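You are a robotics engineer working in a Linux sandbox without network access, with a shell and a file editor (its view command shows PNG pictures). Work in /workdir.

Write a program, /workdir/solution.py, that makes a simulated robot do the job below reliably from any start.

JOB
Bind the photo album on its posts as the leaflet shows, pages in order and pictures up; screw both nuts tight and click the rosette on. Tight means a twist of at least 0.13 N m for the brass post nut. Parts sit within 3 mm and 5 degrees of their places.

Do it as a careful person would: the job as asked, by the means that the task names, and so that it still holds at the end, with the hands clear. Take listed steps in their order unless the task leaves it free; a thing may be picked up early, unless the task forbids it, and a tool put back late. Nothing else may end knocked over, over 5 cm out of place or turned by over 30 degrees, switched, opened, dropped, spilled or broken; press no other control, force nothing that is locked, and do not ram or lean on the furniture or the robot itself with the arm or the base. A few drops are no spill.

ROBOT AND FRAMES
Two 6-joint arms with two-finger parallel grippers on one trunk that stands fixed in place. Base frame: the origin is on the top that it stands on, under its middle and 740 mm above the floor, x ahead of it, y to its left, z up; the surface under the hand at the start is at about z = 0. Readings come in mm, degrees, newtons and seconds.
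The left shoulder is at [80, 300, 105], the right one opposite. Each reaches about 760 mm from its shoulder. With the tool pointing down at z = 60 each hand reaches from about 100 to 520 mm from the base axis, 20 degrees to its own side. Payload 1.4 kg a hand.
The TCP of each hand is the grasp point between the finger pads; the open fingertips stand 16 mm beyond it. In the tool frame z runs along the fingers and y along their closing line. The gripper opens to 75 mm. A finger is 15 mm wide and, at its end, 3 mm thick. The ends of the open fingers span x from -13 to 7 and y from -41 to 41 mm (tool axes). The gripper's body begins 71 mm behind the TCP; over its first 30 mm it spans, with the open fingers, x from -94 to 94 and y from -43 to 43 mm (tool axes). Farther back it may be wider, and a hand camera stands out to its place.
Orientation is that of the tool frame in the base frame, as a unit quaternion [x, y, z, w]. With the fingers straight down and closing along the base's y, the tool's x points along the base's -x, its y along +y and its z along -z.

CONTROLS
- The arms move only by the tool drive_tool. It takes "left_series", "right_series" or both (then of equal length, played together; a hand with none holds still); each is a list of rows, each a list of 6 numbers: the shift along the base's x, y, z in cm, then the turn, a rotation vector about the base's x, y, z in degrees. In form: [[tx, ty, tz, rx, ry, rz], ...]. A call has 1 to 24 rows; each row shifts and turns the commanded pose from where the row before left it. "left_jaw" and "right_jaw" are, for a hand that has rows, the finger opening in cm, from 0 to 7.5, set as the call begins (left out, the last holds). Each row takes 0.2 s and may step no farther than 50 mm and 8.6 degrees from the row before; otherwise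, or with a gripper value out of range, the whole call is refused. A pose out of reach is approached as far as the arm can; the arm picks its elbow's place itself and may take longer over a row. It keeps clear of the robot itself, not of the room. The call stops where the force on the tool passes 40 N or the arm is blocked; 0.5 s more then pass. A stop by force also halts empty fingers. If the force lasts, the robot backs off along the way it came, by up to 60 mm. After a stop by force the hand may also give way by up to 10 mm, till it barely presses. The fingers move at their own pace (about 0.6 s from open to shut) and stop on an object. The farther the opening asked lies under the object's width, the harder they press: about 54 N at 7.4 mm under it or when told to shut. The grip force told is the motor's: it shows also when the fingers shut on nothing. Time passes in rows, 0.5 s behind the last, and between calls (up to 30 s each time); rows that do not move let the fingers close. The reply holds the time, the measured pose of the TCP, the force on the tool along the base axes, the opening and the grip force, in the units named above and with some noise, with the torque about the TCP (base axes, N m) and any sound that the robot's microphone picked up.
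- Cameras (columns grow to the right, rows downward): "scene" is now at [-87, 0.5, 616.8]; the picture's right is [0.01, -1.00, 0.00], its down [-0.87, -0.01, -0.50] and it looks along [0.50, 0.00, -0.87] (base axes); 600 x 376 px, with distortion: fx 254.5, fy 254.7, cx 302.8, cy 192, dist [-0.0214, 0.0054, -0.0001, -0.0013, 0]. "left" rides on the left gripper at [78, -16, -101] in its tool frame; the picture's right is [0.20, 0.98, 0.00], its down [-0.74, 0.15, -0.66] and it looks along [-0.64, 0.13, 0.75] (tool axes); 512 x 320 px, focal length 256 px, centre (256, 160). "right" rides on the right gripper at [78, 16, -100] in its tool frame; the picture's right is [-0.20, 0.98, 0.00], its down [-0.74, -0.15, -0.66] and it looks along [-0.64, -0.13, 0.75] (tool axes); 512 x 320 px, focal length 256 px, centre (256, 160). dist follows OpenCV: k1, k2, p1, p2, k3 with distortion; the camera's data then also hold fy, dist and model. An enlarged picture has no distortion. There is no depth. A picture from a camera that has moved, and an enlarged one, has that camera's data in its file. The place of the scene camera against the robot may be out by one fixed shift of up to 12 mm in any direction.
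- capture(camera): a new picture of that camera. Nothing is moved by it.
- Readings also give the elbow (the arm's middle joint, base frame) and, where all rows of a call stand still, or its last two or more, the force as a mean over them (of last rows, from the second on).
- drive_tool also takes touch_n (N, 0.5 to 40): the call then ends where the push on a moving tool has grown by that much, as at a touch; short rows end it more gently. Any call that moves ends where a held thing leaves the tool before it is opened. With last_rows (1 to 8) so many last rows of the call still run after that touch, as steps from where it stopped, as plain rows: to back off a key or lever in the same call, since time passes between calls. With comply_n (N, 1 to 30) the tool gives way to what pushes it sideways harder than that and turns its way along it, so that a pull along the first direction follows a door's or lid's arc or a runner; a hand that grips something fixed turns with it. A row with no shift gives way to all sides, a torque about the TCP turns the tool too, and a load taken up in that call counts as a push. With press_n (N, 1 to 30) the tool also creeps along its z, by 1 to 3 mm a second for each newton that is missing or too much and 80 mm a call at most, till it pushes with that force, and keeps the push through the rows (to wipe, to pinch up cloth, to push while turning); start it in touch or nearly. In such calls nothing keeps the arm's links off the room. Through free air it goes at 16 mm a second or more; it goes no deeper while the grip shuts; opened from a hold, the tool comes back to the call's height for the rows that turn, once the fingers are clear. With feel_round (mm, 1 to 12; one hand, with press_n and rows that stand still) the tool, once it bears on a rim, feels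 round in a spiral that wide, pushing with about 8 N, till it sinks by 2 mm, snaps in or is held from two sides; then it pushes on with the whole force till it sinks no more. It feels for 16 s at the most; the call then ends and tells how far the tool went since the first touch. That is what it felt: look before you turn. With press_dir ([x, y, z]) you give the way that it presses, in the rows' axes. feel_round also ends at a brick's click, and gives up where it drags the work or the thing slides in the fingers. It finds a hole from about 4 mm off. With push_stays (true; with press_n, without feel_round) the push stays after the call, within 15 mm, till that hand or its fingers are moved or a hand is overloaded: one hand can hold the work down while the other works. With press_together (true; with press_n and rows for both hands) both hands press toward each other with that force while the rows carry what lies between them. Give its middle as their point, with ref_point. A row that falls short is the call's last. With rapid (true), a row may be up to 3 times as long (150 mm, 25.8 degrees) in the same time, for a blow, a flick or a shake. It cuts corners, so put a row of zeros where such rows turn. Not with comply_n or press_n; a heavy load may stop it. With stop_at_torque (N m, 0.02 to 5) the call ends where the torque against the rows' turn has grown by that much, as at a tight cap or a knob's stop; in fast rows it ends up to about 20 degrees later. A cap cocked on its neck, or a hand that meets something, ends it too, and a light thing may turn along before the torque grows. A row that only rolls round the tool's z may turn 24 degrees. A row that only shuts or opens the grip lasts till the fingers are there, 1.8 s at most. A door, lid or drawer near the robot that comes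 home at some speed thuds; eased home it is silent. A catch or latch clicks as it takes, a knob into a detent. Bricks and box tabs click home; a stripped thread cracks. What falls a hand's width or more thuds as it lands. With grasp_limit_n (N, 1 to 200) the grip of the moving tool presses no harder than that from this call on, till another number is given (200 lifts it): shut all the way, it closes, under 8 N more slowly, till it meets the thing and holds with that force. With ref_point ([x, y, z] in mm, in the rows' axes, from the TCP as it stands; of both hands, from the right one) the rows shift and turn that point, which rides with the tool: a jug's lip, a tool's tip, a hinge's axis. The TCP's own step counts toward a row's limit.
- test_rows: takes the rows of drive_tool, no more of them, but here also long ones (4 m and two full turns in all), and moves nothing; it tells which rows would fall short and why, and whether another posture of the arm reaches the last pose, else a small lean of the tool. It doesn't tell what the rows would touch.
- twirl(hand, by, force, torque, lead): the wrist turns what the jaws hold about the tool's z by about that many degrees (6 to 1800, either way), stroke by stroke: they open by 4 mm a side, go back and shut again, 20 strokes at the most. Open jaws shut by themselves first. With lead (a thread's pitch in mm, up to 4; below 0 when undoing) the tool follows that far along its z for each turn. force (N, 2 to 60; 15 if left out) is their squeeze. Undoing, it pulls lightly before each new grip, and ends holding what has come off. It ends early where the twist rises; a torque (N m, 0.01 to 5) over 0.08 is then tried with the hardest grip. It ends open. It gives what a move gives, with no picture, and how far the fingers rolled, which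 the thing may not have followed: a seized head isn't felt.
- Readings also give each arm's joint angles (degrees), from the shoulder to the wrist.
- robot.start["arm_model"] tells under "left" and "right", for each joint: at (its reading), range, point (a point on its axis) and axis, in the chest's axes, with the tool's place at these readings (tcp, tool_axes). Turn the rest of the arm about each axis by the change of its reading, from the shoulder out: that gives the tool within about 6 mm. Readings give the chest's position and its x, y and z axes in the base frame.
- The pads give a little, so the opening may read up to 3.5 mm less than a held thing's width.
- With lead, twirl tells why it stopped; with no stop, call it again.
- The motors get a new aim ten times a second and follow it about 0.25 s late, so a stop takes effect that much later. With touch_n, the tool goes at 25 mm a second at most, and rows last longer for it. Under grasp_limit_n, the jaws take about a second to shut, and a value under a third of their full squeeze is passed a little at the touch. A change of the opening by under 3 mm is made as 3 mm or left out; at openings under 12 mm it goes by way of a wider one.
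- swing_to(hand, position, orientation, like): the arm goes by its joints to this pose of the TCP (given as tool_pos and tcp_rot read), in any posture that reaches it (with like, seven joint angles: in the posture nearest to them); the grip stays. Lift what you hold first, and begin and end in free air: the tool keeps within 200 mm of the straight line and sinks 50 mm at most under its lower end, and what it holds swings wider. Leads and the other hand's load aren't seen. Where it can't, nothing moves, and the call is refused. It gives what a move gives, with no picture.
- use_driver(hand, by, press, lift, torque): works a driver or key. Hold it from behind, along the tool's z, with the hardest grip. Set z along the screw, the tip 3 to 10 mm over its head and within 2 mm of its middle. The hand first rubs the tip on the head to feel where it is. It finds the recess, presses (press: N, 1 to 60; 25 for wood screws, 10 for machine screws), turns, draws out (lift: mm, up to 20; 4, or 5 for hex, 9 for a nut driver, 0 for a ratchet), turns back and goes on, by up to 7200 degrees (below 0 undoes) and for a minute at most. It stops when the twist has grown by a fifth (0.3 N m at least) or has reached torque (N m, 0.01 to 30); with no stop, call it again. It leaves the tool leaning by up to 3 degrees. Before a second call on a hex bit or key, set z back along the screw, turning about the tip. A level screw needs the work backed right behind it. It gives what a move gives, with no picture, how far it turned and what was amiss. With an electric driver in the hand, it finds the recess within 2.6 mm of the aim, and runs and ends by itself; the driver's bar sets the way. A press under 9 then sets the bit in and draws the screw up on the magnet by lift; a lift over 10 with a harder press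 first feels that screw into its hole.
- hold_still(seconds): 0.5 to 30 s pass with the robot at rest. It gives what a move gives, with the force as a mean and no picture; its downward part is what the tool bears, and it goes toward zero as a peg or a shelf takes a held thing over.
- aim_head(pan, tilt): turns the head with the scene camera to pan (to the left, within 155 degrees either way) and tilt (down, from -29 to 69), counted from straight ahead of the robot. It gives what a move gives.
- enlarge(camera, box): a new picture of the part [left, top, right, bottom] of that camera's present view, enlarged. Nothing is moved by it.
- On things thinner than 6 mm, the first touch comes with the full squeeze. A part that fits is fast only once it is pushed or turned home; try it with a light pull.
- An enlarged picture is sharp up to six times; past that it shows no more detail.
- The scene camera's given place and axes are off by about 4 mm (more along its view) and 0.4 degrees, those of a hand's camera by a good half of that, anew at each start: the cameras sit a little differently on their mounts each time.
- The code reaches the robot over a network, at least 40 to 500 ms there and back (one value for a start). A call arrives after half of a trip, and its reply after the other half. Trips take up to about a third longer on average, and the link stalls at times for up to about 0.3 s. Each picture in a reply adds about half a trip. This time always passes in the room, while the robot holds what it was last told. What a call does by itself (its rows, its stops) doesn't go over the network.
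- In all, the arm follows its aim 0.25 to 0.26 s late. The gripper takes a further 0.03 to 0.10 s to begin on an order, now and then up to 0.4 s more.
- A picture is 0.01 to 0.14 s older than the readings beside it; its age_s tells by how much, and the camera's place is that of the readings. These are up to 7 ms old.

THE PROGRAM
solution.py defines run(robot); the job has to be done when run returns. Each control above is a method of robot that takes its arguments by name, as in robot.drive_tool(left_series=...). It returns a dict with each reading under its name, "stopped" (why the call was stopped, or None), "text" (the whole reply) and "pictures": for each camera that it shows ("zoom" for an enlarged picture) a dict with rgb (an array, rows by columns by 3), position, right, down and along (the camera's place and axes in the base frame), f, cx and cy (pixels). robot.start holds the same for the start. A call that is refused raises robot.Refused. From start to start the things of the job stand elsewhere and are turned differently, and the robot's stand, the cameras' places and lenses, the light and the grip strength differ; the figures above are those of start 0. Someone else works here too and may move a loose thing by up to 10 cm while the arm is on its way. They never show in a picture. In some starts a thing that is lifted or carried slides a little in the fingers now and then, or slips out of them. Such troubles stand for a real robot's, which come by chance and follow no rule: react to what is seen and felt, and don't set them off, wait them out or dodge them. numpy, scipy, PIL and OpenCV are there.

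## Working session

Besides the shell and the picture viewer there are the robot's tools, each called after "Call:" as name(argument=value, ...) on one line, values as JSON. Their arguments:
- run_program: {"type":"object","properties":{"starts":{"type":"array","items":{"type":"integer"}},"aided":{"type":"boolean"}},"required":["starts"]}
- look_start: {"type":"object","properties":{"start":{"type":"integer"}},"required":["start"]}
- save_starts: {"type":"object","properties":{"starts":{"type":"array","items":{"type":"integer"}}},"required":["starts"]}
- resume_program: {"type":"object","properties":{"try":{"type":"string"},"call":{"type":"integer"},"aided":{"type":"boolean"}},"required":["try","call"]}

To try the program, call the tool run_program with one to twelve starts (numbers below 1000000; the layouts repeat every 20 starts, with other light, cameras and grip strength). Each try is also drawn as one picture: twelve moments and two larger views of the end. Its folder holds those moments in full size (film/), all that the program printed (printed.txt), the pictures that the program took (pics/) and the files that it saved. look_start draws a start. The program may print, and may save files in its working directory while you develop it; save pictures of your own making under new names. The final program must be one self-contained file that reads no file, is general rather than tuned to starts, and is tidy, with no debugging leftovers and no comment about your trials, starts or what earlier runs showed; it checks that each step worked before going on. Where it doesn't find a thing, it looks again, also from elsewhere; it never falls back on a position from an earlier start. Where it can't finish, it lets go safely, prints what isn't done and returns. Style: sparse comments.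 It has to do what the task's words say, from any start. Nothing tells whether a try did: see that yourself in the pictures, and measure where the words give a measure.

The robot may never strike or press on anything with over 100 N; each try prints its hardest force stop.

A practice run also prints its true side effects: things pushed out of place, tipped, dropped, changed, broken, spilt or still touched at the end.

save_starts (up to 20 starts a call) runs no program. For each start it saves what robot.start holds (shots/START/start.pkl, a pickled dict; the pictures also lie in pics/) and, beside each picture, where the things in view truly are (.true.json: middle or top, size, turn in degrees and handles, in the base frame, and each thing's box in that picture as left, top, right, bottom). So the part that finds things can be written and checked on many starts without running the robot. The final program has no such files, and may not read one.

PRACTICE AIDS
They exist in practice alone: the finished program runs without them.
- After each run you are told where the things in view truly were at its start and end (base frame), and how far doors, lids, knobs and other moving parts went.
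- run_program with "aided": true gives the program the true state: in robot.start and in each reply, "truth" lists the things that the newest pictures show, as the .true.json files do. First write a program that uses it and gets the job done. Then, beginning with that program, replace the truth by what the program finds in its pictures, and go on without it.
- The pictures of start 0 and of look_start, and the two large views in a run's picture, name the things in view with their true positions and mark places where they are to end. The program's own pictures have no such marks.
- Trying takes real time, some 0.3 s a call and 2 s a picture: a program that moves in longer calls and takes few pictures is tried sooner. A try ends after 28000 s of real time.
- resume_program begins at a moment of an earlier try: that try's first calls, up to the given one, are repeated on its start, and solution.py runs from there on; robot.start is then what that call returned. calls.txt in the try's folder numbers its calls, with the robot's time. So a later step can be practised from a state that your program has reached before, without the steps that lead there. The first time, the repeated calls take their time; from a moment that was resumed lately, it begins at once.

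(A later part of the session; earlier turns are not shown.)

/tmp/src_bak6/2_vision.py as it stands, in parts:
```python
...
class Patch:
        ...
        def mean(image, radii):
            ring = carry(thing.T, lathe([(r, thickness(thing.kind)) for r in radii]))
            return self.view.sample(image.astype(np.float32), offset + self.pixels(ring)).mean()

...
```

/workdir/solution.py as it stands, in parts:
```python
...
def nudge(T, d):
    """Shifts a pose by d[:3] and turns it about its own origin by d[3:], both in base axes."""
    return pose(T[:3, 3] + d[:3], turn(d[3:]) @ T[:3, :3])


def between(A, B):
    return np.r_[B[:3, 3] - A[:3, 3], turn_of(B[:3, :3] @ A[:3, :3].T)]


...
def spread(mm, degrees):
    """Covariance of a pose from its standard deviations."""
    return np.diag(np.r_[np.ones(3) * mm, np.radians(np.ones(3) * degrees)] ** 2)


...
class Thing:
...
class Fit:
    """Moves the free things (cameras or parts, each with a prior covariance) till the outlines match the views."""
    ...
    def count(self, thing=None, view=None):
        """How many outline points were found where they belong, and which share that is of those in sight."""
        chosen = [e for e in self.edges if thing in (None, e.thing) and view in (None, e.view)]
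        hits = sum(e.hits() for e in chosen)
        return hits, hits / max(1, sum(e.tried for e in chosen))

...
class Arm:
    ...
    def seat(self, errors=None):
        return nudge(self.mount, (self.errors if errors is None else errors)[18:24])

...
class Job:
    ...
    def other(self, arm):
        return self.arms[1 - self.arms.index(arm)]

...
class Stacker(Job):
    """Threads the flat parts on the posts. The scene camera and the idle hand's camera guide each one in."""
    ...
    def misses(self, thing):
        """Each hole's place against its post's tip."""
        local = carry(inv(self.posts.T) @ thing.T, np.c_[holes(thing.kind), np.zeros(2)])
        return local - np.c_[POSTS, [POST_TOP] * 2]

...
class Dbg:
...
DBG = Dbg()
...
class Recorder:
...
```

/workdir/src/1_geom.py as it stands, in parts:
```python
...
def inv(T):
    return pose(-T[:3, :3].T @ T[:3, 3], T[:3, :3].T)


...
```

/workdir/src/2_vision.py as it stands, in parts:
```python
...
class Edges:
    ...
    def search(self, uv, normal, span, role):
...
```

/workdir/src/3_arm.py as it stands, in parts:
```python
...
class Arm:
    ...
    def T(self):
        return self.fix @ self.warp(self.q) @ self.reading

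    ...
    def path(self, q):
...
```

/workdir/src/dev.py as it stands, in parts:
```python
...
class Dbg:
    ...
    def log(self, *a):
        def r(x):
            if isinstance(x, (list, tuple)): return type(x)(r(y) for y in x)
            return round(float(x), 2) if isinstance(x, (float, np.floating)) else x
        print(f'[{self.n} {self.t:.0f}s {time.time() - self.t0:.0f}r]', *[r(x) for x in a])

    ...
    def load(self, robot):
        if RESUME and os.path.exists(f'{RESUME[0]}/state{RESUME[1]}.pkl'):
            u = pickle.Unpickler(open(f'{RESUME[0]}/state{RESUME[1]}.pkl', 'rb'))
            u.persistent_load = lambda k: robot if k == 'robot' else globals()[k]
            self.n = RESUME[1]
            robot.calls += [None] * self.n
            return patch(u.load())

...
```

```bash
cd /workdir && grep -n "eye\b" src/6_round.py src/1_geom.py; cat > /tmp/creep.py <<'E'
import pickle, numpy as np, sys, glob, os
from scipy.spatial.transform import Rotation as R
np.set_printoptions(suppress=True, precision=2, linewidth=200)
for d in sys.argv[1:]:
    c=pickle.load(open(d+'/rec.pkl','rb'))
    ev=[];ref={};n=0
    for i in range(1,len(c)):
        if c[i] is None: continue
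        name,kw,r=c[i]
        if name=='drive_tool':
            for s in ('left','right'):
                if s+'_series' in kw: ref.pop(s,None)
        if name=='enlarge' and kw['camera']!='scene' and r.get('pictures'):
            p=r['pictures']['zoom']; s=kw['camera']
            M=np.array([p['right'],p['down'],p['along']]).T; pos=np.array(p['position'])
            if s not in ref: ref[s]=[pos,M,0]; n+=1
            else:
                a=pos+M[:,2]*400-(ref[s][0]+ref[s][1][:,2]*400)
                a=a-M[:,2]*(a@M[:,2])
                m=np.linalg.norm(a)
                if m>ref[s][2]+0.6: ev.append((i,s[0],round(float(m),1))); ref[s][2]=m
    print(os.path.basename(d),n,ev)
E
python3 /tmp/creep.py runs/071_* runs/066_* runs/065_* 2>&1 | cut -c1-220
```

```text
src/1_geom.py:39:def pose(p=(0, 0, 0), R=np.eye(3)):
src/1_geom.py:40:    T = np.eye(4)
071_start270 6 [(105, 'r', 3.1)]
071_start290 51 [(102, 'r', 0.6), (127, 'r', 1.4), (336, 'r', 0.8), (371, 'r', 0.8), (399, 'r', 1.5), (489, 'r', 0.6), (504, 'r', 1.4), (545, 'r', 0.6), (679, 'r', 0.8), (822, 'r', 0.7), (854, 'r', 1.8), (923, 'r', 0.6),
071_start310 51 [(119, 'r', 0.6), (187, 'r', 0.6), (232, 'r', 0.6), (247, 'r', 1.3), (767, 'r', 2.0), (920, 'r', 0.6), (992, 'r', 0.8)]
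071_start330 53 [(109, 'r', 0.7), (157, 'r', 0.8), (221, 'r', 0.7), (326, 'r', 0.6), (363, 'r', 0.7), (375, 'r', 1.3), (479, 'r', 0.7), (521, 'r', 0.6), (557, 'r', 1.2), (758, 'r', 0.6), (841, 'r', 1.5), (903, 'r', 0.6)]
066_start224 83 [(170, 'r', 0.6), (261, 'r', 1.0), (537, 'r', 0.8), (815, 'r', 0.8), (993, 'r', 1.4)]
066_start231 50 [(146, 'l', 0.7), (228, 'l', 1.3), (286, 'r', 0.6), (545, 'r', 0.8), (621, 'r', 0.6), (661, 'r', 1.3), (799, 'r', 0.8), (832, 'r', 1.6), (908, 'r', 0.7)]
066_start232 51 [(169, 'l', 0.6), (213, 'l', 1.3), (286, 'l', 1.9), (401, 'l', 0.6), (750, 'r', 0.7), (857, 'r', 0.9)]
066_start234 48 [(284, 'r', 0.7), (361, 'r', 0.6), (507, 'r', 0.8), (631, 'r', 0.7), (870, 'r', 0.9), (886, 'r', 1.6)]
066_start236 41 [(169, 'l', 0.7), (214, 'l', 1.3), (456, 'l', 0.7), (523, 'r', 0.6), (657, 'r', 0.8), (790, 'r', 0.7)]
066_start237 56 [(178, 'l', 0.6), (208, 'l', 1.2), (314, 'r', 0.6), (448, 'r', 0.7), (545, 'r', 1.0), (810, 'r', 1.0), (909, 'r', 0.6)]
066_start238 46 [(95, 'r', 0.6), (196, 'l', 0.6), (338, 'r', 1.3), (503, 'r', 0.7), (629, 'r', 0.6)]
066_start239 46 [(252, 'r', 0.6), (384, 'r', 0.7), (423, 'r', 0.6), (497, 'r', 0.8), (599, 'r', 0.7), (651, 'r', 1.3), (752, 'r', 1.1)]
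066_start240 61 [(177, 'l', 0.7), (238, 'l', 1.4), (345, 'l', 0.7), (570, 'r', 0.6), (646, 'r', 0.6), (873, 'r', 0.6)]
066_start244 51 [(177, 'l', 0.6), (270, 'l', 1.3), (497, 'r', 0.7), (602, 'r', 0.6), (726, 'r', 0.6), (868, 'r', 0.6), (920, 'r', 1.2)]
066_start250 49 [(108, 'r', 0.6), (402, 'r', 0.6), (511, 'r', 0.8), (603, 'r', 1.4), (694, 'r', 1.4), (753, 'r', 2.2), (865, 'r', 1.0)]
066_start251 51 [(171, 'l', 0.7), (246, 'l', 1.3), (364, 'l', 0.6), (421, 'r', 0.8), (542, 'l', 0.7), (583, 'r', 0.9), (648, 'r', 0.7), (737, 'r', 1.2), (770, 'r', 1.8), (890, 'r', 0.7), (1005, 'r', 0.8)]
065_start220 56 [(160, 'l', 0.7), (193, 'l', 1.4), (479, 'l', 0.7), (572, 'r', 0.7), (656, 'r', 0.7), (831, 'r', 0.6)]
065_start221 52 [(107, 'r', 0.7), (177, 'l', 0.6), (223, 'l', 1.2), (320, 'r', 0.6), (419, 'l', 0.6), (472, 'r', 0.6), (506, 'r', 0.6), (620, 'r', 0.8), (674, 'r', 1.4), (763, 'r', 1.0), (896, 'r', 1.1), (980, 'r', 0.7),
065_start222 42 [(149, 'l', 0.6), (307, 'r', 0.7), (361, 'l', 0.7), (427, 'r', 0.7), (464, 'r', 0.6), (493, 'l', 0.7), (508, 'l', 1.3), (565, 'r', 0.8), (689, 'r', 0.9), (782, 'r', 0.6), (813, 'r', 1.4)]
065_start223 49 [(168, 'l', 0.6), (216, 'l', 1.3), (424, 'r', 0.6), (571, 'r', 0.8), (630, 'r', 0.6), (657, 'r', 1.7), (773, 'r', 1.1), (826, 'r', 1.7)]
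065_start225 50 [(182, 'l', 0.6), (321, 'r', 0.7), (391, 'l', 0.6), (435, 'r', 0.7), (575, 'r', 0.7), (616, 'r', 1.3), (741, 'r', 0.6), (774, 'r', 0.7)]
065_start226 44 [(213, 'l', 0.6), (255, 'r', 0.7), (340, 'r', 0.7), (421, 'r', 0.7), (637, 'r', 0.7), (685, 'r', 1.7), (737, 'r', 0.7)]
065_start227 50 [(150, 'l', 0.6), (192, 'l', 1.3), (297, 'r', 0.8), (358, 'l', 0.7), (413, 'r', 0.6), (578, 'r', 0.6), (681, 'r', 0.9), (783, 'r', 0.6), (836, 'r', 2.0)]
065_start228 51 [(151, 'r', 0.9), (311, 'r', 0.7), (400, 'r', 0.6), (490, 'l', 0.6), (548, 'r', 0.6), (634, 'r', 0.6), (770, 'r', 0.6), (817, 'r', 1.4)]
065_start229 45 [(159, 'r', 0.6), (300, 'r', 0.6), (357, 'r', 0.6), (375, 'r', 2.0), (485, 'r', 0.6), (600, 'r', 1.2), (672, 'r', 0.6), (814, 'r', 0.7), (846, 'r', 1.3)]
065_start230 52 [(105, 'r', 0.8), (243, 'r', 1.6), (425, 'r', 0.6), (571, 'r', 0.7), (685, 'r', 0.8), (842, 'r', 0.6)]
065_start233 44 [(188, 'l', 0.7), (245, 'l', 1.3), (442, 'r', 0.7), (541, 'r', 0.7), (561, 'r', 1.5), (764, 'r', 0.7), (793, 'r', 1.5), (872, 'r', 0.6)]
065_start235 45 [(145, 'l', 0.6), (232, 'l', 1.2), (372, 'l', 0.6), (423, 'r', 0.6), (561, 'r', 0.6), (608, 'r', 1.3), (682, 'r', 1.0), (786, 'r', 0.9)]
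```

```bash
cd /workdir && cat > /tmp/creep2.py <<'E'
import pickle, numpy as np, sys, os, cv2
np.set_printoptions(suppress=True, precision=2, linewidth=200)
rows=[]
def cam(p): return np.array(p['position']), np.array([p['right'],p['down'],p['along']]).T
def K(p): return np.array([[p['f'],0,p['cx']-.5],[0,p['f'],p['cy']-.5],[0,0,1]])
for d in sys.argv[1:]:
    c=pickle.load(open(d+'/rec.pkl','rb'))
    ref={}
    for i in range(1,len(c)):
        name,kw,r=c[i]
        if name=='drive_tool':
            for s in ('left','right'):
                if s+'_series' in kw: ref.pop(s,None)
        if name=='enlarge' and kw['camera']!='scene' and r.get('pictures'):
            p=r['pictures']['zoom']; s=kw['camera']
            g=cv2.cvtColor(cv2.imdecode(p['rgb'],1),cv2.COLOR_RGB2GRAY)
            if s not in ref: ref[s]=(p,g); continue
            p0,g0=ref[s]
            H=K(p0)@np.linalg.inv(K(p))
            w=cv2.warpPerspective(cv2.GaussianBlur(g,(0,0),max(.5,.5*p['f']/p0['f'])),H,g0.shape[::-1]); m=cv2.erode(cv2.warpPerspective(np.ones_like(g),H,g0.shape[::-1]),np.ones((25,25)))
            g0=cv2.GaussianBlur(g0,(0,0),.6)
            pts=cv2.goodFeaturesToTrack(g0,80,0.03,8,mask=m)
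            if pts is None or len(pts)<15: continue
            q,st,err=cv2.calcOpticalFlowPyrLK(g0,w,pts,None,winSize=(15,15),maxLevel=2)
            ok=(st[:,0]==1)&(err[:,0]<4)
            if ok.sum()<8: continue
            a=pts[ok,0];fl=(q-pts)[ok,0]
            c0,M0=cam(p0);c1,M1=cam(p)
            ray=np.c_[a,np.ones(len(a))]@np.linalg.inv(K(p0)).T@M0.T
            X=c0+ray*((25-c0[2])/ray[:,2])[:,None]
            u=((X-c1)@M1)@K(p0).T; pr=u[:,:2]/u[:,2:]-a
            sc=400/p0['f']
            rows.append(np.r_[np.median(fl,0)*sc,np.median(pr,0)*sc,i])
            if np.abs(rows[-1][:4]).max()>2.2 and len(sys.argv)<3: print(i,rows[-1])
    if len(sys.argv)<3: print(p['along'],p['position'])
R=np.array(rows)
print(len(R),'seen rms',np.sqrt((R[:,:2]**2).mean(0)),'median abs',np.median(np.abs(R[:,:2]),0),'after readings',np.median(np.abs(R[:,:2]-R[:,2:4]),0))
for lo,hi in ((0,.15),(.15,.3),(.3,.6),(.6,1),(1,2),(2,9)):
    k=(np.hypot(R[:,2],R[:,3])>=lo)&(np.hypot(R[:,2],R[:,3])<hi)
    if k.any(): print(lo,hi,k.sum(),'uncorrected',np.percentile(np.hypot(*R[k,:2].T),[50,80,95]),'corrected',np.percentile(np.hypot(*(R[k,:2]-R[k,2:4]).T),[50,80,95]))
E
python3 /tmp/creep2.py runs/071_start270; python3 /tmp/creep2.py runs/071_start290 runs/071_start330 runs/066_start231 runs/066_start232 runs/066_start250 runs/066_start251 runs/065_start229
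```

```text
153 [  1.48  -3.41   0.87  -2.65 153.  ]
162 [  1.6   -2.92   0.81  -2.32 162.  ]
[ 0.3   0.85 -0.42] [242.8 -57.7 229.9]
2 seen rms [1.54 3.17] median abs [1.54 3.16] after readings [0.7  0.68]
2 9 2 uncorrected [3.52 3.64 3.7 ] corrected [0.99 0.99 1.  ]
156 seen rms [0.68 0.8 ] median abs [0.33 0.48] after readings [0.2  0.12]
0 0.15 18 uncorrected [0.14 0.23 0.37] corrected [0.11 0.19 0.26]
0.15 0.3 31 uncorrected [0.19 0.36 0.57] corrected [0.15 0.22 0.39]
0.3 0.6 35 uncorrected [0.6  0.77 0.92] corrected [0.32 0.42 0.51]
0.6 1 28 uncorrected [0.92 1.17 1.26] corrected [0.32 0.47 0.61]
1 2 40 uncorrected [1.47 1.69 1.99] corrected [0.56 0.67 0.93]
2 9 4 uncorrected [2.96 3.16 3.19] corrected [0.61 1.09 1.41]
```

```bash
cd /workdir && cat /tmp/ex.py | head -20; sed -n '/176 239s/,$p' runs/071_start270/log.txt | grep -v hanging | sed -n 1,42p | cut -c1-200; python3 /tmp/ex.py 071_start270 152 153 155 156 175 190 208 209 2>&1 | tail -3
```

```text
import pickle,cv2,sys,numpy as np
rec=pickle.load(open(f'/workdir/runs/{sys.argv[1]}/rec.pkl','rb'))
ims=[]
for n in map(int,sys.argv[2:]):
    for c,p in (rec[n][2].get('pictures') or {}).items():
        im=cv2.resize(cv2.imdecode(p['rgb'],1)[...,::-1],(512,320)).copy();cv2.putText(im,str(n),(5,20),0,.7,(0,255,255),2);ims.append(im)
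while len(ims)%3: ims.append(0*ims[0])
cv2.imwrite('/tmp/ex.png',np.vstack([np.hstack(ims[i:i+3]) for i in range(0,len(ims),3)]))
[181 256s 257r] confirm orange [428.    90.44  19.01] 0.16 (471, 1.0) [1.0, 1.0]
[182 256s 258r] confirm pink [514.34 482.23  19.02] 0.15 (408, 1.0) [1.0, 1.0]
[183 256s 258r] confirm spacer [254.49  89.64  18.99] 0.17 (244, 0.91) [1.0, 1.0]
[184 256s 259r] confirm spacer [304.54  89.72  19.  ] 0.16 (234, 0.91) [1.0, 1.0]
[184 256s 259r] confirm spacer [354.75  89.97  19.  ] 0.15 (233, 0.93) [1.0, 1.0]
[185 256s 260r] confirm spacer [454.5  286.02  19.01] 0.15 (210, 0.94) [1.0, 1.0]
[185 256s 260r] confirm spacer [504.74 286.3   19.01] 0.14 (204, 0.94) [1.0, 1.0]
[186 256s 260r] confirm yellow [515.16  90.96  19.01] 0.13 (439, 1.0) [1.0, 1.0]
[187 256s 261r] confirm green [252.26 480.39  19.  ] 0.2 (143, 0.29) [1.0, 0.0]
[189 256s 263r] confirm blue [274.24 282.56  19.76] -2.96 (139, 0.27) [1.0, 1.0]
[190 256s 264r] confirm blue [349.57 278.48  21.76] 176.54 (104, 0.22) [0.0, 0.0]
[190 256s 264r] confirm blue [262.56 275.14  38.66] -4.8 (136, 0.26) [1.0, 1.0]
[190 256s 264r] confirm blue [332.54 267.82  46.48] 173.69 (106, 0.22) [0.0, 0.0]
[191 256s 266r] confirm cover [429.61 483.87  15.97] 0.4 (383, 0.99) [0.95, 1.0]
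[191 256s 266r] astray cover [427.03 481.52  19.  ] 0.4 0.0 []
[192 256s 268r] confirm green [466.82 -31.28  23.55] -82.4 (17, 0.05) [0.0, 0.0]
[193 256s 268r] confirm green [363.57 -34.44  16.39] -81.44 (13, 0.03) [0.0, 0.0]
[193 256s 268r] confirm green [253.3  481.47  17.16] 0.11 (142, 0.29) [1.0, 0.0]
[194 256s 269r] confirm green [269.02 -40.6   20.82] -88.73 (38, 0.1) [0.0, 0.0]
[195 256s 269r] confirm green [205.01 433.2   16.39] -96.19 (43, 0.1) [0.0, 0.3]
[195 256s 270r] confirm green [437.47 -23.18  50.15] -89.73 (68, 0.17) [0.0, 0.0]
[196 256s 271r] confirm green [328.71 -35.52  49.99] -90.36 (27, 0.07) [0.0, 0.0]
[196 256s 271r] confirm green [245.49 472.66  30.42] 0.32 (141, 0.28) [1.0, 0.0]
[197 256s 272r] confirm green [228.67 -30.39  49.32] -99.29 (22, 0.06) [0.35, 0.0]
[200 278s 277r] confirm orange [427.99  90.46  19.02] 0.16 (470, 1.0) [1.0, 1.0]
[201 278s 278r] confirm pink [514.38 481.99  19.02] 0.1 (233, 0.57) [1.0, 0.0]
[202 278s 279r] confirm spacer [254.49  89.64  18.99] 0.17 (243, 0.91) [1.0, 1.0]
[203 278s 279r] confirm spacer [304.54  89.73  19.01] 0.16 (235, 0.91) [1.0, 1.0]
[203 278s 279r] confirm spacer [354.75  89.98  19.  ] 0.15 (232, 0.93) [1.0, 1.0]
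[204 278s 280r] confirm spacer [454.49 286.02  19.01] 0.16 (209, 0.94) [1.0, 1.0]
[204 278s 280r] confirm spacer [504.73 286.3   19.01] 0.15 (205, 0.94) [1.0, 1.0]
[205 278s 281r] confirm yellow [515.16  90.96  19.01] 0.13 (439, 1.0) [1.0, 1.0]
[206 278s 281r] confirm cover [427.06 481.64  19.  ] 0.09 (211, 0.55) [0.95, 0.0]
[208 278s 283r] confirm blue [274.59 282.79  19.2 ] -2.92 (142, 0.27) [1.0, 1.0]
[209 278s 284r] confirm blue [348.99 278.12  22.6 ] 176.43 (102, 0.21) [0.0, 0.0]
[209 278s 285r] confirm blue [262.23 274.94  39.19] -4.85 (134, 0.26) [1.0, 1.0]
[209 278s 285r] confirm blue [332.29 267.65  46.82] 173.67 (106, 0.22) [0.0, 0.0]
[209 278s 285r] confirm cover [371.68 282.53  14.95] 178.68 (84, 0.2) [0.05, 0.0]
[209 278s 285r] confirm cover [427.12 481.62  18.88] -0.22 (212, 0.55) [1.0, 0.0]
[209 278s 285r] astray cover [427.02 481.53  19.  ] -0.22 0.0 []
[210 278s 288r] confirm green [252.29 480.54  18.98] 0.29 (478, 0.96) [1.0, 1.0]
[210 278s 288r] astray green [252.28 480.53  19.  ] 0.29 0.0 []
```

```bash
cd /workdir && python3 - <<'E'
import re,glob,numpy as np,collections
D=collections.defaultdict(list)
for f in glob.glob('runs/06[56]_*/log.txt')+glob.glob('runs/071_start[23][913]0/log.txt'):
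    kind=None
    L=open(f).read().splitlines()
    for j,l in enumerate(L):
        m=re.search(r'grips (\w+)',l)
        if m: kind=m[1]; first=None
        m=re.search(r'   track \[(.*?)\] \[\((\d+), ([\d.]+)\), \((\d+), ([\d.]+)\)\]',l)
        if m and j+1<len(L):
            d=np.array(m[1].split(),float)
            D[kind].append((float(m[3]),float(m[5]),np.linalg.norm(d[:3]),' miss' in L[j+1],f[5:17],l.split()[0][1:]))
for k,v in D.items():
    a=np.array([x[:3] for x in v if x[3]])
    print(k,len(a),'head',np.percentile(a[:,0],[0,1,5,50]).round(2),'watcher',np.percentile(a[:,1],[0,1,5,50]).round(2),'jump',np.percentile(a[:,2],[50,95,99,100]).round(1))
    print('    weak',[(x[4],x[5],x[0],x[1],round(x[2],1)) for x in v if min(x[:2])<0.4][:9])
E
```

```text
blue 278 head [0.15 0.2  0.78 0.93] watcher [0.81 0.82 0.84 0.92] jump [0.6 2.7 4.1 5.3]
    weak [('065_start230', '108', 0.32, 0.84, np.float64(0.6)), ('065_start230', '111', 0.18, 0.84, np.float64(0.4)), ('065_start230', '114', 0.15, 0.84, np.float64(0.5)), ('071_start310', '122', 0.15, 0.84, np.float64(0.5)), ('071_start310', '125', 0.04, 0.83, np.float64(0.7)), ('071_start310', '128', 0.07, 0.84, np.float64(0.4)), ('071_start310', '131', 0.09, 0.84, np.float64(0.3)), ('071_start330', '112', 0.3, 0.84, np.float64(0.1)), ('071_start330', '115', 0.21, 0.84, np.float64(0.4))]
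spacer 1212 head [0.23 0.51 0.73 0.96] watcher [0.3  0.38 0.59 0.9 ] jump [0.9 3.2 5.6 7.6]
    weak [('065_start222', '215', 0.95, 0.38, np.float64(1.0)), ('065_start222', '328', 0.97, 0.37, np.float64(2.1)), ('065_start227', '211', 0.95, 0.38, np.float64(1.7)), ('065_start225', '343', 0.96, 0.35, np.float64(2.0)), ('065_start225', '346', 0.97, 0.38, np.float64(0.4)), ('065_start225', '349', 0.97, 0.39, np.float64(0.4)), ('065_start225', '352', 0.97, 0.39, np.float64(0.6)), ('066_start237', '208', 0.17, 0.35, np.float64(2.8)), ('066_start237', '211', 0.24, 0.36, np.float64(4.3))]
yellow 260 head [0.14 0.18 0.57 0.91] watcher [0.49 0.77 0.81 0.91] jump [0.8 2.4 3.1 3.5]
    weak [('071_start310', '235', 0.16, 0.83, np.float64(0.8)), ('071_start310', '238', 0.14, 0.84, np.float64(1.6)), ('071_start310', '241', 0.18, 0.86, np.float64(0.5)), ('071_start330', '209', 0.39, 0.87, np.float64(1.4)), ('071_start330', '215', 0.16, 0.82, np.float64(1.1)), ('071_start330', '218', 0.18, 0.8, np.float64(1.0)), ('071_start330', '221', 0.17, 0.8, np.float64(0.5)), ('071_start330', '224', 0.19, 0.81, np.float64(0.5)), ('071_start330', '227', 0.18, 0.84, np.float64(0.5))]
pink 264 head [0.41 0.73 0.8  0.92] watcher [0.69 0.76 0.82 0.93] jump [0.7 2.8 3.6 4.9]
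    weak [('065_start230', '304', 0.16, 0.0, np.float64(4.7)), ('065_start230', '307', 0.18, 0.02, np.float64(2.6)), ('065_start230', '310', 0.17, 0.01, np.float64(3.1))]
green 242 head [0.41 0.71 0.82 0.93] watcher [0.69 0.8  0.83 0.91] jump [0.6 2.5 3.9 4.9]
    weak []
orange 232 head [0.2  0.25 0.27 0.89] watcher [0.74 0.76 0.8  0.88] jump [0.8 2.2 2.8 3.4]
    weak [('065_start226', '464', 0.2, 0.84, np.float64(1.2)), ('071_start330', '524', 0.34, 0.91, np.float64(0.2)), ('071_start330', '527', 0.27, 0.92, np.float64(0.5)), ('071_start330', '530', 0.26, 0.92, np.float64(0.3)), ('071_start330', '533', 0.25, 0.92, np.float64(0.4)), ('071_start330', '536', 0.24, 0.86, np.float64(0.3)), ('071_start330', '539', 0.28, 0.88, np.float64(0.3)), ('071_start330', '542', 0.26, 0.85, np.float64(1.7)), ('071_start330', '545', 0.25, 0.85, np.float64(0.8))]
cover 295 head [0.51 0.58 0.65 0.84] watcher [0.77 0.79 0.81 0.91] jump [0.7 2.2 3.  5.4]
    weak []
```

View /tmp/ex.png

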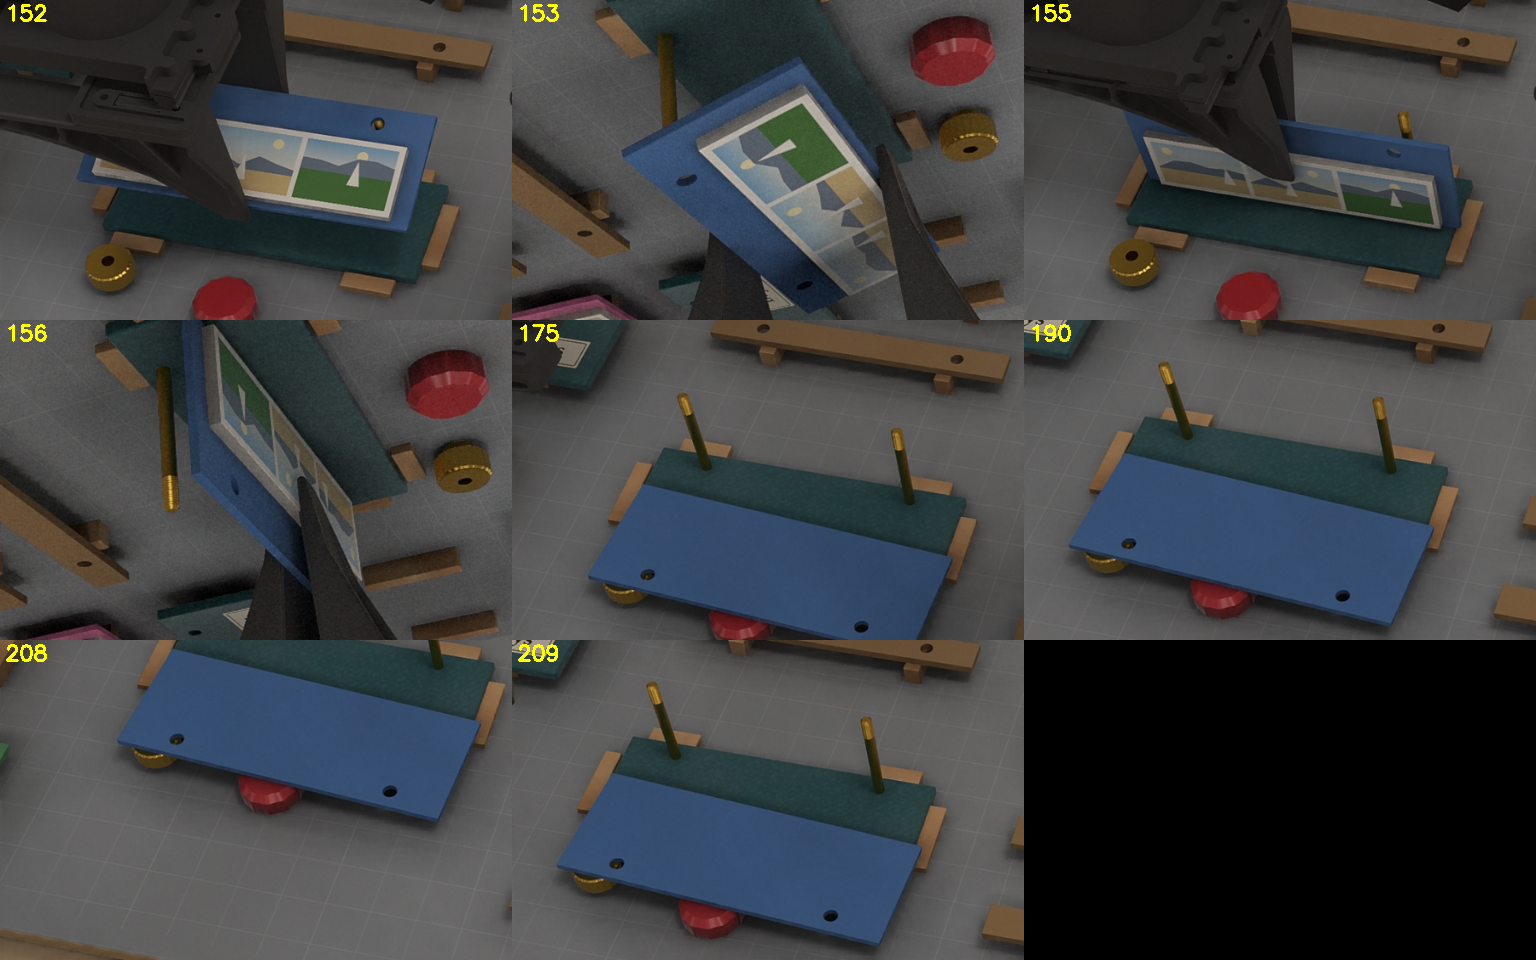

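```bash
cd /workdir && cat > /tmp/eye.py <<'E'
import sys,pickle,os,io,contextlib
import numpy as np
run,fr,upto=sys.argv[1],int(sys.argv[2]),int(sys.argv[3]);d=f'/workdir/runs/{run}'
G={'__name__':'sol'};exec(compile(open(d+'/solution.py').read(),'solution.py','exec'),G)
globals().update({k:v for k,v in G.items() if not k.startswith('__')})
old=pickle.load(open(d+'/rec.pkl','rb'))
st=sorted(int(f[5:-4]) for f in os.listdir(d) if f.startswith('state'))
G['RESUME']=(d,max(s for s in st if s<=fr))
os.makedirs('/tmp/ov',exist_ok=True)
DBG.draw='/tmp/ov'; Dbg.fit=lambda *a:None; Dbg.log=lambda *a:None
out=sys.stdout
S={}
_sight,_stereo,_track=Stacker.sight_posts,Stacker.stereo,Stacker.track
def sight(self,holder):
    _sight(self,holder); w=self.other(holder)
    S['ref']=w.T@w.seat(); S['eye']=self.eye.T.copy(); S['new']=None
def stereo(self,holder,points):
    views=_stereo(self,holder,points)
    if S.get('thing') is not None:
        w=self.other(holder); now=w.T@w.seat(); dd=between(S['ref'],now); line=f"{DBG.n} drift {np.linalg.norm((now-S['ref'])[:3]@[0,0,400,1]):.1f}"
        for gain in (0,1,1.3):
            if S['new'] is None: S['new']={}
            fix=S['new'].get(gain,holder.fix)
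            base=inv(holder.fix)@holder.T@self.hold
            t=Thing(S['thing'].kind,fix@base)
            views[1].camera=Thing('camera',nudge(S['eye'],dd*gain))
            fit=Fit(views,[t],{t:spread(3,2)},(5,2.5,1.2,1))
            S['new'][gain]=t.T@inv(base)
            line+=f" | {fit.count(t,views[0])[1]:.2f} {fit.count(t,views[1])[1]:.2f} {self.misses(t).mean(0).round(1)}"
        views[1].camera=self.eye
        if DBG.n>=fr: print(line,file=out)
    return views
def track(self,arm,thing,rough):
    S['thing']=thing
    try: _track(self,arm,thing,rough)
    finally: S['thing']=None
Stacker.sight_posts,Stacker.stereo,Stacker.track=sight,stereo,track
class R:
    class Refused(Exception):pass
    def __getattr__(s,n): raise SystemExit
with contextlib.redirect_stdout(io.StringIO()):
    G['_run'](Recorder(R(),old,upto))
E
(python3 /tmp/eye.py 071_start270 99 153; echo; python3 /tmp/eye.py 071_start310 99 135) > /tmp/a.txt 2>&1 & (python3 /tmp/eye.py 071_start330 200 230; echo; python3 /tmp/eye.py 071_start330 515 548) > /tmp/b.txt 2>&1; wait; cat /tmp/a.txt; echo; cat /tmp/b.txt
```

```text
99 drift 0.1 | 0.99 0.91 [-2.8 -2.  15.4] | 0.99 0.91 [-2.8 -2.  15.5] | 0.99 0.91 [-2.8 -2.  15.6]
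102 drift 0.3 | 0.99 0.91 [-0.   0.1  6.6] | 0.99 0.91 [-0.  -0.   6.8] | 0.99 0.91 [-0.  -0.   6.9]
105 drift 3.2 | 0.97 0.28 [ 3.2  2.  -3.6] | 0.92 0.75 [-0.7  0.6  0.2] | 0.98 0.90 [-0.9  0.1  1.5]
108 drift 3.3 | 0.96 0.29 [ 3.3  2.1 -3.8] | 0.85 0.75 [-0.9  0.6  0.2] | 0.98 0.90 [-1.1  0.   1.5]
111 drift 3.5 | 0.97 0.29 [ 2.   1.5 -3.4] | 0.93 0.77 [-2.2  0.   0.8] | 0.98 0.88 [-2.4 -0.5  2.1]
114 drift 3.5 | 0.96 0.29 [ 2.   1.5 -3.4] | 0.95 0.75 [-2.2 -0.1  0.8] | 0.98 0.88 [-2.5 -0.6  2.2]
117 drift 3.5 | 0.96 0.29 [-0.   0.1 -2.9] | 0.93 0.74 [-4.3 -1.4  1.3] | 0.99 0.86 [-4.5 -2.   2.7]
120 drift 3.5 | 0.97 0.30 [-0.1  0.1 -3. ] | 0.87 0.73 [-4.4 -1.4  1.2] | 0.99 0.86 [-4.6 -2.   2.5]
123 drift 3.5 | 0.97 0.29 [-0.8 -0.2 -5.2] | 0.98 0.75 [-4.8 -1.7 -1.1] | 0.99 0.88 [-5.  -2.3  0.2]
126 drift 3.4 | 0.97 0.29 [-0.6 -0.4 -5.1] | 0.96 0.74 [-4.6 -1.9 -1.1] | 0.99 0.87 [-4.8 -2.4  0.2]
129 drift 3.4 | 0.97 0.30 [ 0.8 -0.4 -1.4] | 0.95 0.75 [-3.2 -1.8  2.5] | 0.99 0.88 [-3.4 -2.3  3.8]
132 drift 3.4 | 0.97 0.29 [ 0.8 -0.4 -1.2] | 0.98 0.76 [-3.1 -1.8  2.6] | 0.99 0.88 [-3.3 -2.3  3.9]
135 drift 3.2 | 0.95 0.30 [-1.5 -0.5 -4.5] | 0.98 0.75 [-5.1 -2.  -0.8] | 0.98 0.88 [-5.3 -2.4  0.3]
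138 drift 3.1 | 0.95 0.30 [-1.4 -0.6 -4.5] | 0.97 0.74 [-5.1 -2.  -0.8] | 0.98 0.88 [-5.2 -2.5  0.3]
141 drift 3.1 | 0.97 0.29 [ 1.1 -0.4 -0.3] | 0.98 0.76 [-2.4 -1.7  3.2] | 0.99 0.87 [-2.5 -2.2  4.3]
144 drift 3.1 | 0.96 0.29 [ 1.2 -0.4 -0.2] | 0.99 0.77 [-2.3 -1.7  3.3] | 0.98 0.88 [-2.4 -2.2  4.4]
147 drift 2.9 | 0.96 0.30 [-1.  -0.1 -4.1] | 0.92 0.74 [-4.4 -1.3 -0.8] | 0.99 0.87 [-4.4 -1.8  0.2]
150 drift 2.9 | 0.96 0.30 [-1.1 -0.1 -4. ] | 0.96 0.74 [-4.5 -1.4 -0.8] | 0.99 0.87 [-4.5 -1.8  0.2]
153 drift 2.9 | 0.54 0.21 [ -1.7   0.1 -14.9] | 0.93 0.77 [-4.4 -1.8 -1.9] | 0.96 0.81 [-4.4 -2.1 -1.1]

101 drift 0.4 | 0.95 0.90 [-1.4 -1.4  2.7] | 0.94 0.91 [-1.3 -1.5  3. ] | 0.93 0.91 [-1.2 -1.4  3.1]
104 drift 0.3 | 0.95 0.91 [ 0.9 -0.7  4.9] | 0.95 0.91 [ 0.9 -0.7  5.2] | 0.95 0.91 [ 0.9 -0.8  5.3]
107 drift 0.4 | 0.97 0.91 [-0.8 -0.4  2.9] | 0.95 0.91 [-0.8 -0.5  3.2] | 0.95 0.91 [-0.8 -0.5  3.3]
110 drift 0.4 | 0.93 0.92 [ 0.2  0.4 -4.1] | 0.93 0.92 [ 0.3  0.3 -3.7] | 0.93 0.92 [ 0.3  0.3 -3.6]
113 drift 0.5 | 0.86 0.83 [  0.1   0.8 -11.9] | 0.87 0.83 [  0.3   0.7 -11.4] | 0.88 0.83 [  0.3   0.7 -11.3]
116 drift 0.5 | 0.90 0.85 [ 0.6  1.1 -9.2] | 0.91 0.85 [ 0.7  0.9 -8.7] | 0.90 0.85 [ 0.8  0.9 -8.6]
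119 drift 0.7 | 0.73 0.83 [ -1.7   0.2 -15.8] | 0.86 0.83 [ -1.5   0.1 -15.2] | 0.87 0.83 [ -1.4   0.1 -15. ]
122 drift 0.7 | 0.15 0.84 [ -1.7   0.3 -31.3] | 0.87 0.85 [ -1.5   0.1 -30.6] | 0.89 0.84 [ -1.4   0.2 -30.4]
125 drift 0.7 | 0.04 0.83 [ -1.4  -0.  -38.5] | 0.81 0.83 [ -1.1  -0.  -37.9] | 0.83 0.84 [ -0.9   0.1 -37.7]
128 drift 0.8 | 0.06 0.84 [ -1.4   0.1 -38.7] | 0.81 0.84 [ -1.1   0.  -37.9] | 0.84 0.84 [ -1.    0.1 -37.8]
131 drift 0.8 | 0.11 0.83 [ -1.4   0.3 -38.9] | 0.82 0.84 [ -1.1   0.1 -38.1] | 0.85 0.84 [ -1.    0.2 -38. ]

200 drift 0.3 | 0.96 0.91 [-0.   0.2  4.3] | 0.95 0.91 [-0.1  0.3  4. ] | 0.95 0.91 [-0.1  0.3  3.9]
203 drift 0.4 | 0.95 0.83 [-0.2  0.3 -5. ] | 0.95 0.83 [-0.3  0.3 -5.4] | 0.93 0.83 [-0.3  0.3 -5.5]
206 drift 0.4 | 0.53 0.80 [  0.5  -0.7 -10.9] | 0.91 0.80 [  0.4  -0.7 -11.3] | 0.93 0.79 [  0.4  -0.7 -11.4]
209 drift 0.5 | 0.39 0.87 [ 0.8 -0.4 -7.6] | 0.92 0.88 [ 0.7 -0.5 -8. ] | 0.91 0.87 [ 0.6 -0.7 -8.1]
212 drift 0.6 | 0.89 0.81 [  0.3  -0.3 -13.7] | 0.16 0.81 [  0.2   0.1 -14.5] | 0.17 0.81 [  0.2   0.2 -14.8]
215 drift 0.6 | 0.16 0.82 [  0.3   0.3 -10.7] | 0.89 0.82 [  0.1   0.5 -11.4] | 0.90 0.82 [  0.1   0.5 -11.6]
218 drift 0.6 | 0.18 0.80 [  0.5   0.5 -10.6] | 0.90 0.80 [  0.3   0.6 -11.2] | 0.89 0.80 [  0.2   0.6 -11.4]
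221 drift 0.8 | 0.18 0.80 [  0.1   1.  -15.9] | 0.93 0.80 [ -0.    1.3 -16.7] | 0.92 0.80 [ -0.1   1.3 -17. ]
224 drift 0.8 | 0.18 0.80 [  0.2   1.  -15.9] | 0.93 0.80 [ -0.    1.2 -16.7] | 0.92 0.81 [ -0.1   1.3 -17. ]
227 drift 0.8 | 0.18 0.84 [  0.2   1.1 -30.2] | 0.86 0.84 [ -0.    1.4 -31.1] | 0.84 0.84 [ -0.1   1.3 -31.2]
230 drift 0.8 | 0.35 0.84 [  0.6   0.3 -36.2] | 0.90 0.84 [  0.3   0.2 -36.9] | 0.89 0.84 [  0.1   0.  -37. ]

515 drift 0.3 | 0.50 0.93 [-1.9 -0.3 15.7] | 0.50 0.94 [-1.8 -0.1 15.4] | 0.51 0.94 [-1.8 -0.  15.3]
518 drift 0.5 | 0.54 0.91 [-0.1 -0.3  5.8] | 0.54 0.91 [-0.   0.1  5.1] | 0.55 0.91 [0.  0.2 4.9]
521 drift 0.6 | 0.55 0.91 [-0.9 -0.4  3.2] | 0.56 0.90 [-0.8  0.2  2.2] | 0.57 0.90 [-0.8  0.4  2. ]
524 drift 0.7 | 0.34 0.91 [-1.  -0.5  3.3] | 0.58 0.91 [-0.9  0.2  2.3] | 0.58 0.92 [-0.9  0.3  2. ]
527 drift 0.8 | 0.27 0.92 [-1.2 -0.5  3.4] | 0.58 0.92 [-1.   0.2  2.2] | 0.57 0.92 [-1.   0.4  1.9]
530 drift 0.9 | 0.26 0.92 [-0.3 -0.8  2.5] | 0.54 0.93 [-0.2  0.1  1.2] | 0.54 0.93 [-0.2  0.2  0.9]
533 drift 1.0 | 0.26 0.92 [-0.3 -0.8  2.7] | 0.54 0.92 [-0.3  0.   1.3] | 0.54 0.92 [-0.3  0.2  0.9]
536 drift 1.0 | 0.25 0.86 [ 0.1 -0.3 -4.8] | 0.58 0.87 [ 0.1  0.7 -6.2] | 0.58 0.87 [ 0.1  0.8 -6.6]
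539 drift 1.0 | 0.28 0.88 [-0.  -0.3 -4.8] | 0.58 0.88 [-0.   0.6 -6.2] | 0.58 0.88 [-0.1  0.8 -6.6]
542 drift 1.1 | 0.26 0.85 [ 0.6 -0.2 -9.4] | 0.57 0.86 [  0.6   0.7 -10.9] | 0.57 0.86 [  0.5   0.9 -11.4]
545 drift 1.2 | 0.25 0.85 [ 1.  -0.3 -4.6] | 0.59 0.85 [ 0.9  0.7 -6.1] | 0.60 0.85 [ 0.9  0.8 -6.5]
548 drift 1.2 | 0.30 0.83 [ 0.  -0.3 -9.3] | 0.55 0.82 [ -0.    0.7 -10.9] | 0.54 0.84 [ -0.1   0.9 -11.3]
```

```bash
cd /workdir && python3 - <<'E'
s=open('/tmp/creep2.py').read()
s=s.replace("g0=cv2.GaussianBlur(g0,(0,0),.6)","g0=cv2.GaussianBlur(g0,(0,0),.6); hp=lambda x: np.clip(128+3*(x.astype(float)-cv2.GaussianBlur(x,(0,0),6)),0,255).astype('u1'); g0,w=hp(g0),hp(w)")
s=s.replace("err[:,0]<4","err[:,0]<9").replace("sc,i])","sc,i,s=='left'])")
s+='''
for side in (0,1):
  for ax in (0,1):
    k=(R[:,5]==side)&(np.abs(R[:,2+ax])>0.4)&(np.abs(R[:,ax]-R[:,2+ax])<2)
    if k.sum()>3: print('left' if side else 'right','xy'[ax],k.sum(),'ratio',np.percentile(R[k,ax]/R[k,2+ax],[10,25,50,75,90]))
k=np.hypot(R[:,2],R[:,3])>0.5
for g in (0,1,1.15,1.3,1.45,1.6): print(g,np.percentile(np.hypot(*(R[k,:2]-g*R[k,2:4]).T),[50,80,90]))
'''
open('/tmp/creep2.py','w').write(s)
E
python3 /tmp/creep2.py runs/071_* runs/066_* runs/065_start22[0-5] | tail -18
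```

```text
1633 seen rms [0.57 0.66] median abs [0.19 0.27] after readings [0.16 0.07]
0 0.15 317 uncorrected [0.13 0.22 0.37] corrected [0.1  0.18 0.31]
0.15 0.3 404 uncorrected [0.26 0.44 0.67] corrected [0.14 0.26 0.5 ]
0.3 0.6 483 uncorrected [0.53 0.76 1.12] corrected [0.25 0.44 0.8 ]
0.6 1 231 uncorrected [0.93 1.22 1.63] corrected [0.39 0.66 1.02]
1 2 175 uncorrected [1.36 1.69 2.29] corrected [0.54 0.78 1.15]
2 9 23 uncorrected [3.79 4.08 4.14] corrected [1.07 1.12 1.6 ]
right x 221 ratio [0.11 0.46 0.92 1.84 2.27]
right y 401 ratio [0.9  1.05 1.2  1.32 1.5 ]
left x 138 ratio [0.04 0.35 0.78 1.32 1.61]
left y 63 ratio [0.77 0.91 1.   1.12 1.47]
0 [1.01 1.51 1.83]
1 [0.44 0.75 1.01]
1.15 [0.44 0.7  0.88]
1.3 [0.46 0.75 0.98]
1.45 [0.52 0.84 1.08]
1.6 [0.62 1.   1.19]
```

```bash
cd /workdir && cat src/1_geom.py | sed -n 1,103p; python3 - <<'E'
import pickle
c=pickle.load(open('runs/071_start270/rec.pkl','rb'))
for i in range(148,171):
    n,kw,r=c[i]
    if n!='enlarge': print(i,n,r.get('left_tool_pos'),r.get('left_finger_gap'),r.get('left_force'),r.get('stopped'),r.get('heard'))
E
```

```text
"""Binds the photo album: threads pages, spacers and cover on the posts, screws both nuts down, clicks the rosette on.

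Lengths are in mm, poses are 4 x 4 matrices in the base frame. A flat part's origin is the middle of its
underside, with x toward its holes; a round part's origin is the middle of its underside, with z as its axis.
"""
from collections import namedtuple
from functools import lru_cache
from itertools import product

import cv2
import numpy as np
from scipy.spatial.transform import Rotation

LEAFLET = ['blue', 'spacer', 'yellow', 'spacer', 'pink', 'spacer', 'green', 'spacer', 'orange', 'spacer', 'cover']
TABLE, MAT, RAILS = 0.0, 9.0, 19.0
POSTS = np.array([[20.0, -50.0], [20.0, 50.0]])
POST_TOP, SHOULDER = 56.0, 44.5
STUD, STUD_HEIGHT = np.array([-8.0, 0.0]), 6.0
FINGERTIP = 16.0
UP = np.array([0.0, 0.0, 1.0])


class Trouble(Exception):
    pass


def unit(v):
    return v / (np.linalg.norm(v, axis=-1, keepdims=True) + 1e-12)


def turn(vector):
    return cv2.Rodrigues(np.asarray(vector, float))[0]


def turn_of(R):
    return Rotation.from_matrix(R[:3, :3]).as_rotvec()


def pose(p=(0, 0, 0), R=np.eye(3)):
    T = np.eye(4)
    T[:3, :3], T[:3, 3] = R, p
    return T


def spin(x=0.0, y=0.0, z=0.0):
    return pose(R=turn(np.radians([x, y, z])))


def shift(x=0.0, y=0.0, z=0.0):
    return pose((x, y, z))


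def inv(T):
    return pose(-T[:3, :3].T @ T[:3, 3], T[:3, :3].T)


def carry(T, points):
    return np.asarray(points, float) @ T[:3, :3].T + T[:3, 3]


def nudge(T, d):
    """Shifts a pose by d[:3] and turns it about its own origin by d[3:], both in base axes."""
    return pose(T[:3, 3] + d[:3], turn(d[3:]) @ T[:3, :3])


def between(A, B):
    return np.r_[B[:3, 3] - A[:3, 3], turn_of(B[:3, :3] @ A[:3, :3].T)]


def apart(A, B):
    d = between(A, B)
    return np.linalg.norm(d[:3]), np.degrees(np.linalg.norm(d[3:]))


def heading(T):
    return np.degrees(np.arctan2(T[1, 0], T[0, 0]))


def lean(T):
    return np.degrees(np.arccos(np.clip(T[2, 2], -1, 1)))


def level(T):
    return shift(*T[:3, 3]) @ spin(z=heading(T))


def pointing(yaw, tilt=0.0):
    """Tool orientation: fingers down, turned by yaw, then tilted about the closing line (below 0 lowers the camera)."""
    return spin(z=yaw) @ spin(y=180) @ spin(y=tilt)


def spread(mm, degrees):
    """Covariance of a pose from its standard deviations."""
    return np.diag(np.r_[np.ones(3) * mm, np.radians(np.ones(3) * degrees)] ** 2)


def block(*ranges):
    return np.array(list(product(*ranges)), float)


def lathe(profile, at=(0, 0), n=32):
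    a = np.arange(n) * 2 * np.pi / n
    return np.vstack([np.c_[at[0] + r * np.cos(a), at[1] + r * np.sin(a), np.full(n, z)] for r, z in profile])
148 hold_still [344.5, 286.5, 71.8] 55.1 [0.3, -0.8, 5.8] None None
151 drive_tool [344.0, 285.8, 58.9] 53.6 [0.8, 0.2, 1.0] None None
154 drive_tool [346.2, 286.3, 51.3] 6.1 [2.0, 0.8, 0.0] stopped in row 2 (left hand): the held thing left the tool; the commanded pose is now the measured one None
157 hold_still [346.2, 286.3, 51.2] 6.1 [0.0, -0.7, -0.7] None None
160 hold_still [346.2, 286.3, 51.2] 6.1 [0.3, 0.7, -0.1] None None
163 hold_still [346.1, 286.3, 51.2] 6.1 [0.5, -0.6, 0.0] None None
164 hold_still [346.1, 286.3, 51.2] 6.1 [1.3, -0.9, 0.1] None None
165 hold_still [346.1, 286.3, 51.2] 6.1 [-0.4, -0.9, 0.8] None None
166 drive_tool [346.6, 286.4, 51.3] 22.0 [-0.4, 0.7, -0.7] None None
167 drive_tool [347.5, 286.6, 91.7] 22.0 [-0.1, 0.4, -2.4] None None
168 drive_tool [347.6, 286.3, 92.7] 22.0 [-1.4, 0.0, -0.2] None None
169 drive_tool [347.7, 286.3, 92.9] 22.0 [-0.6, -0.1, -1.8] None None
170 drive_tool [275.4, 379.2, 148.7] 22.0 [3.0, 0.3, 1.5] None None
```

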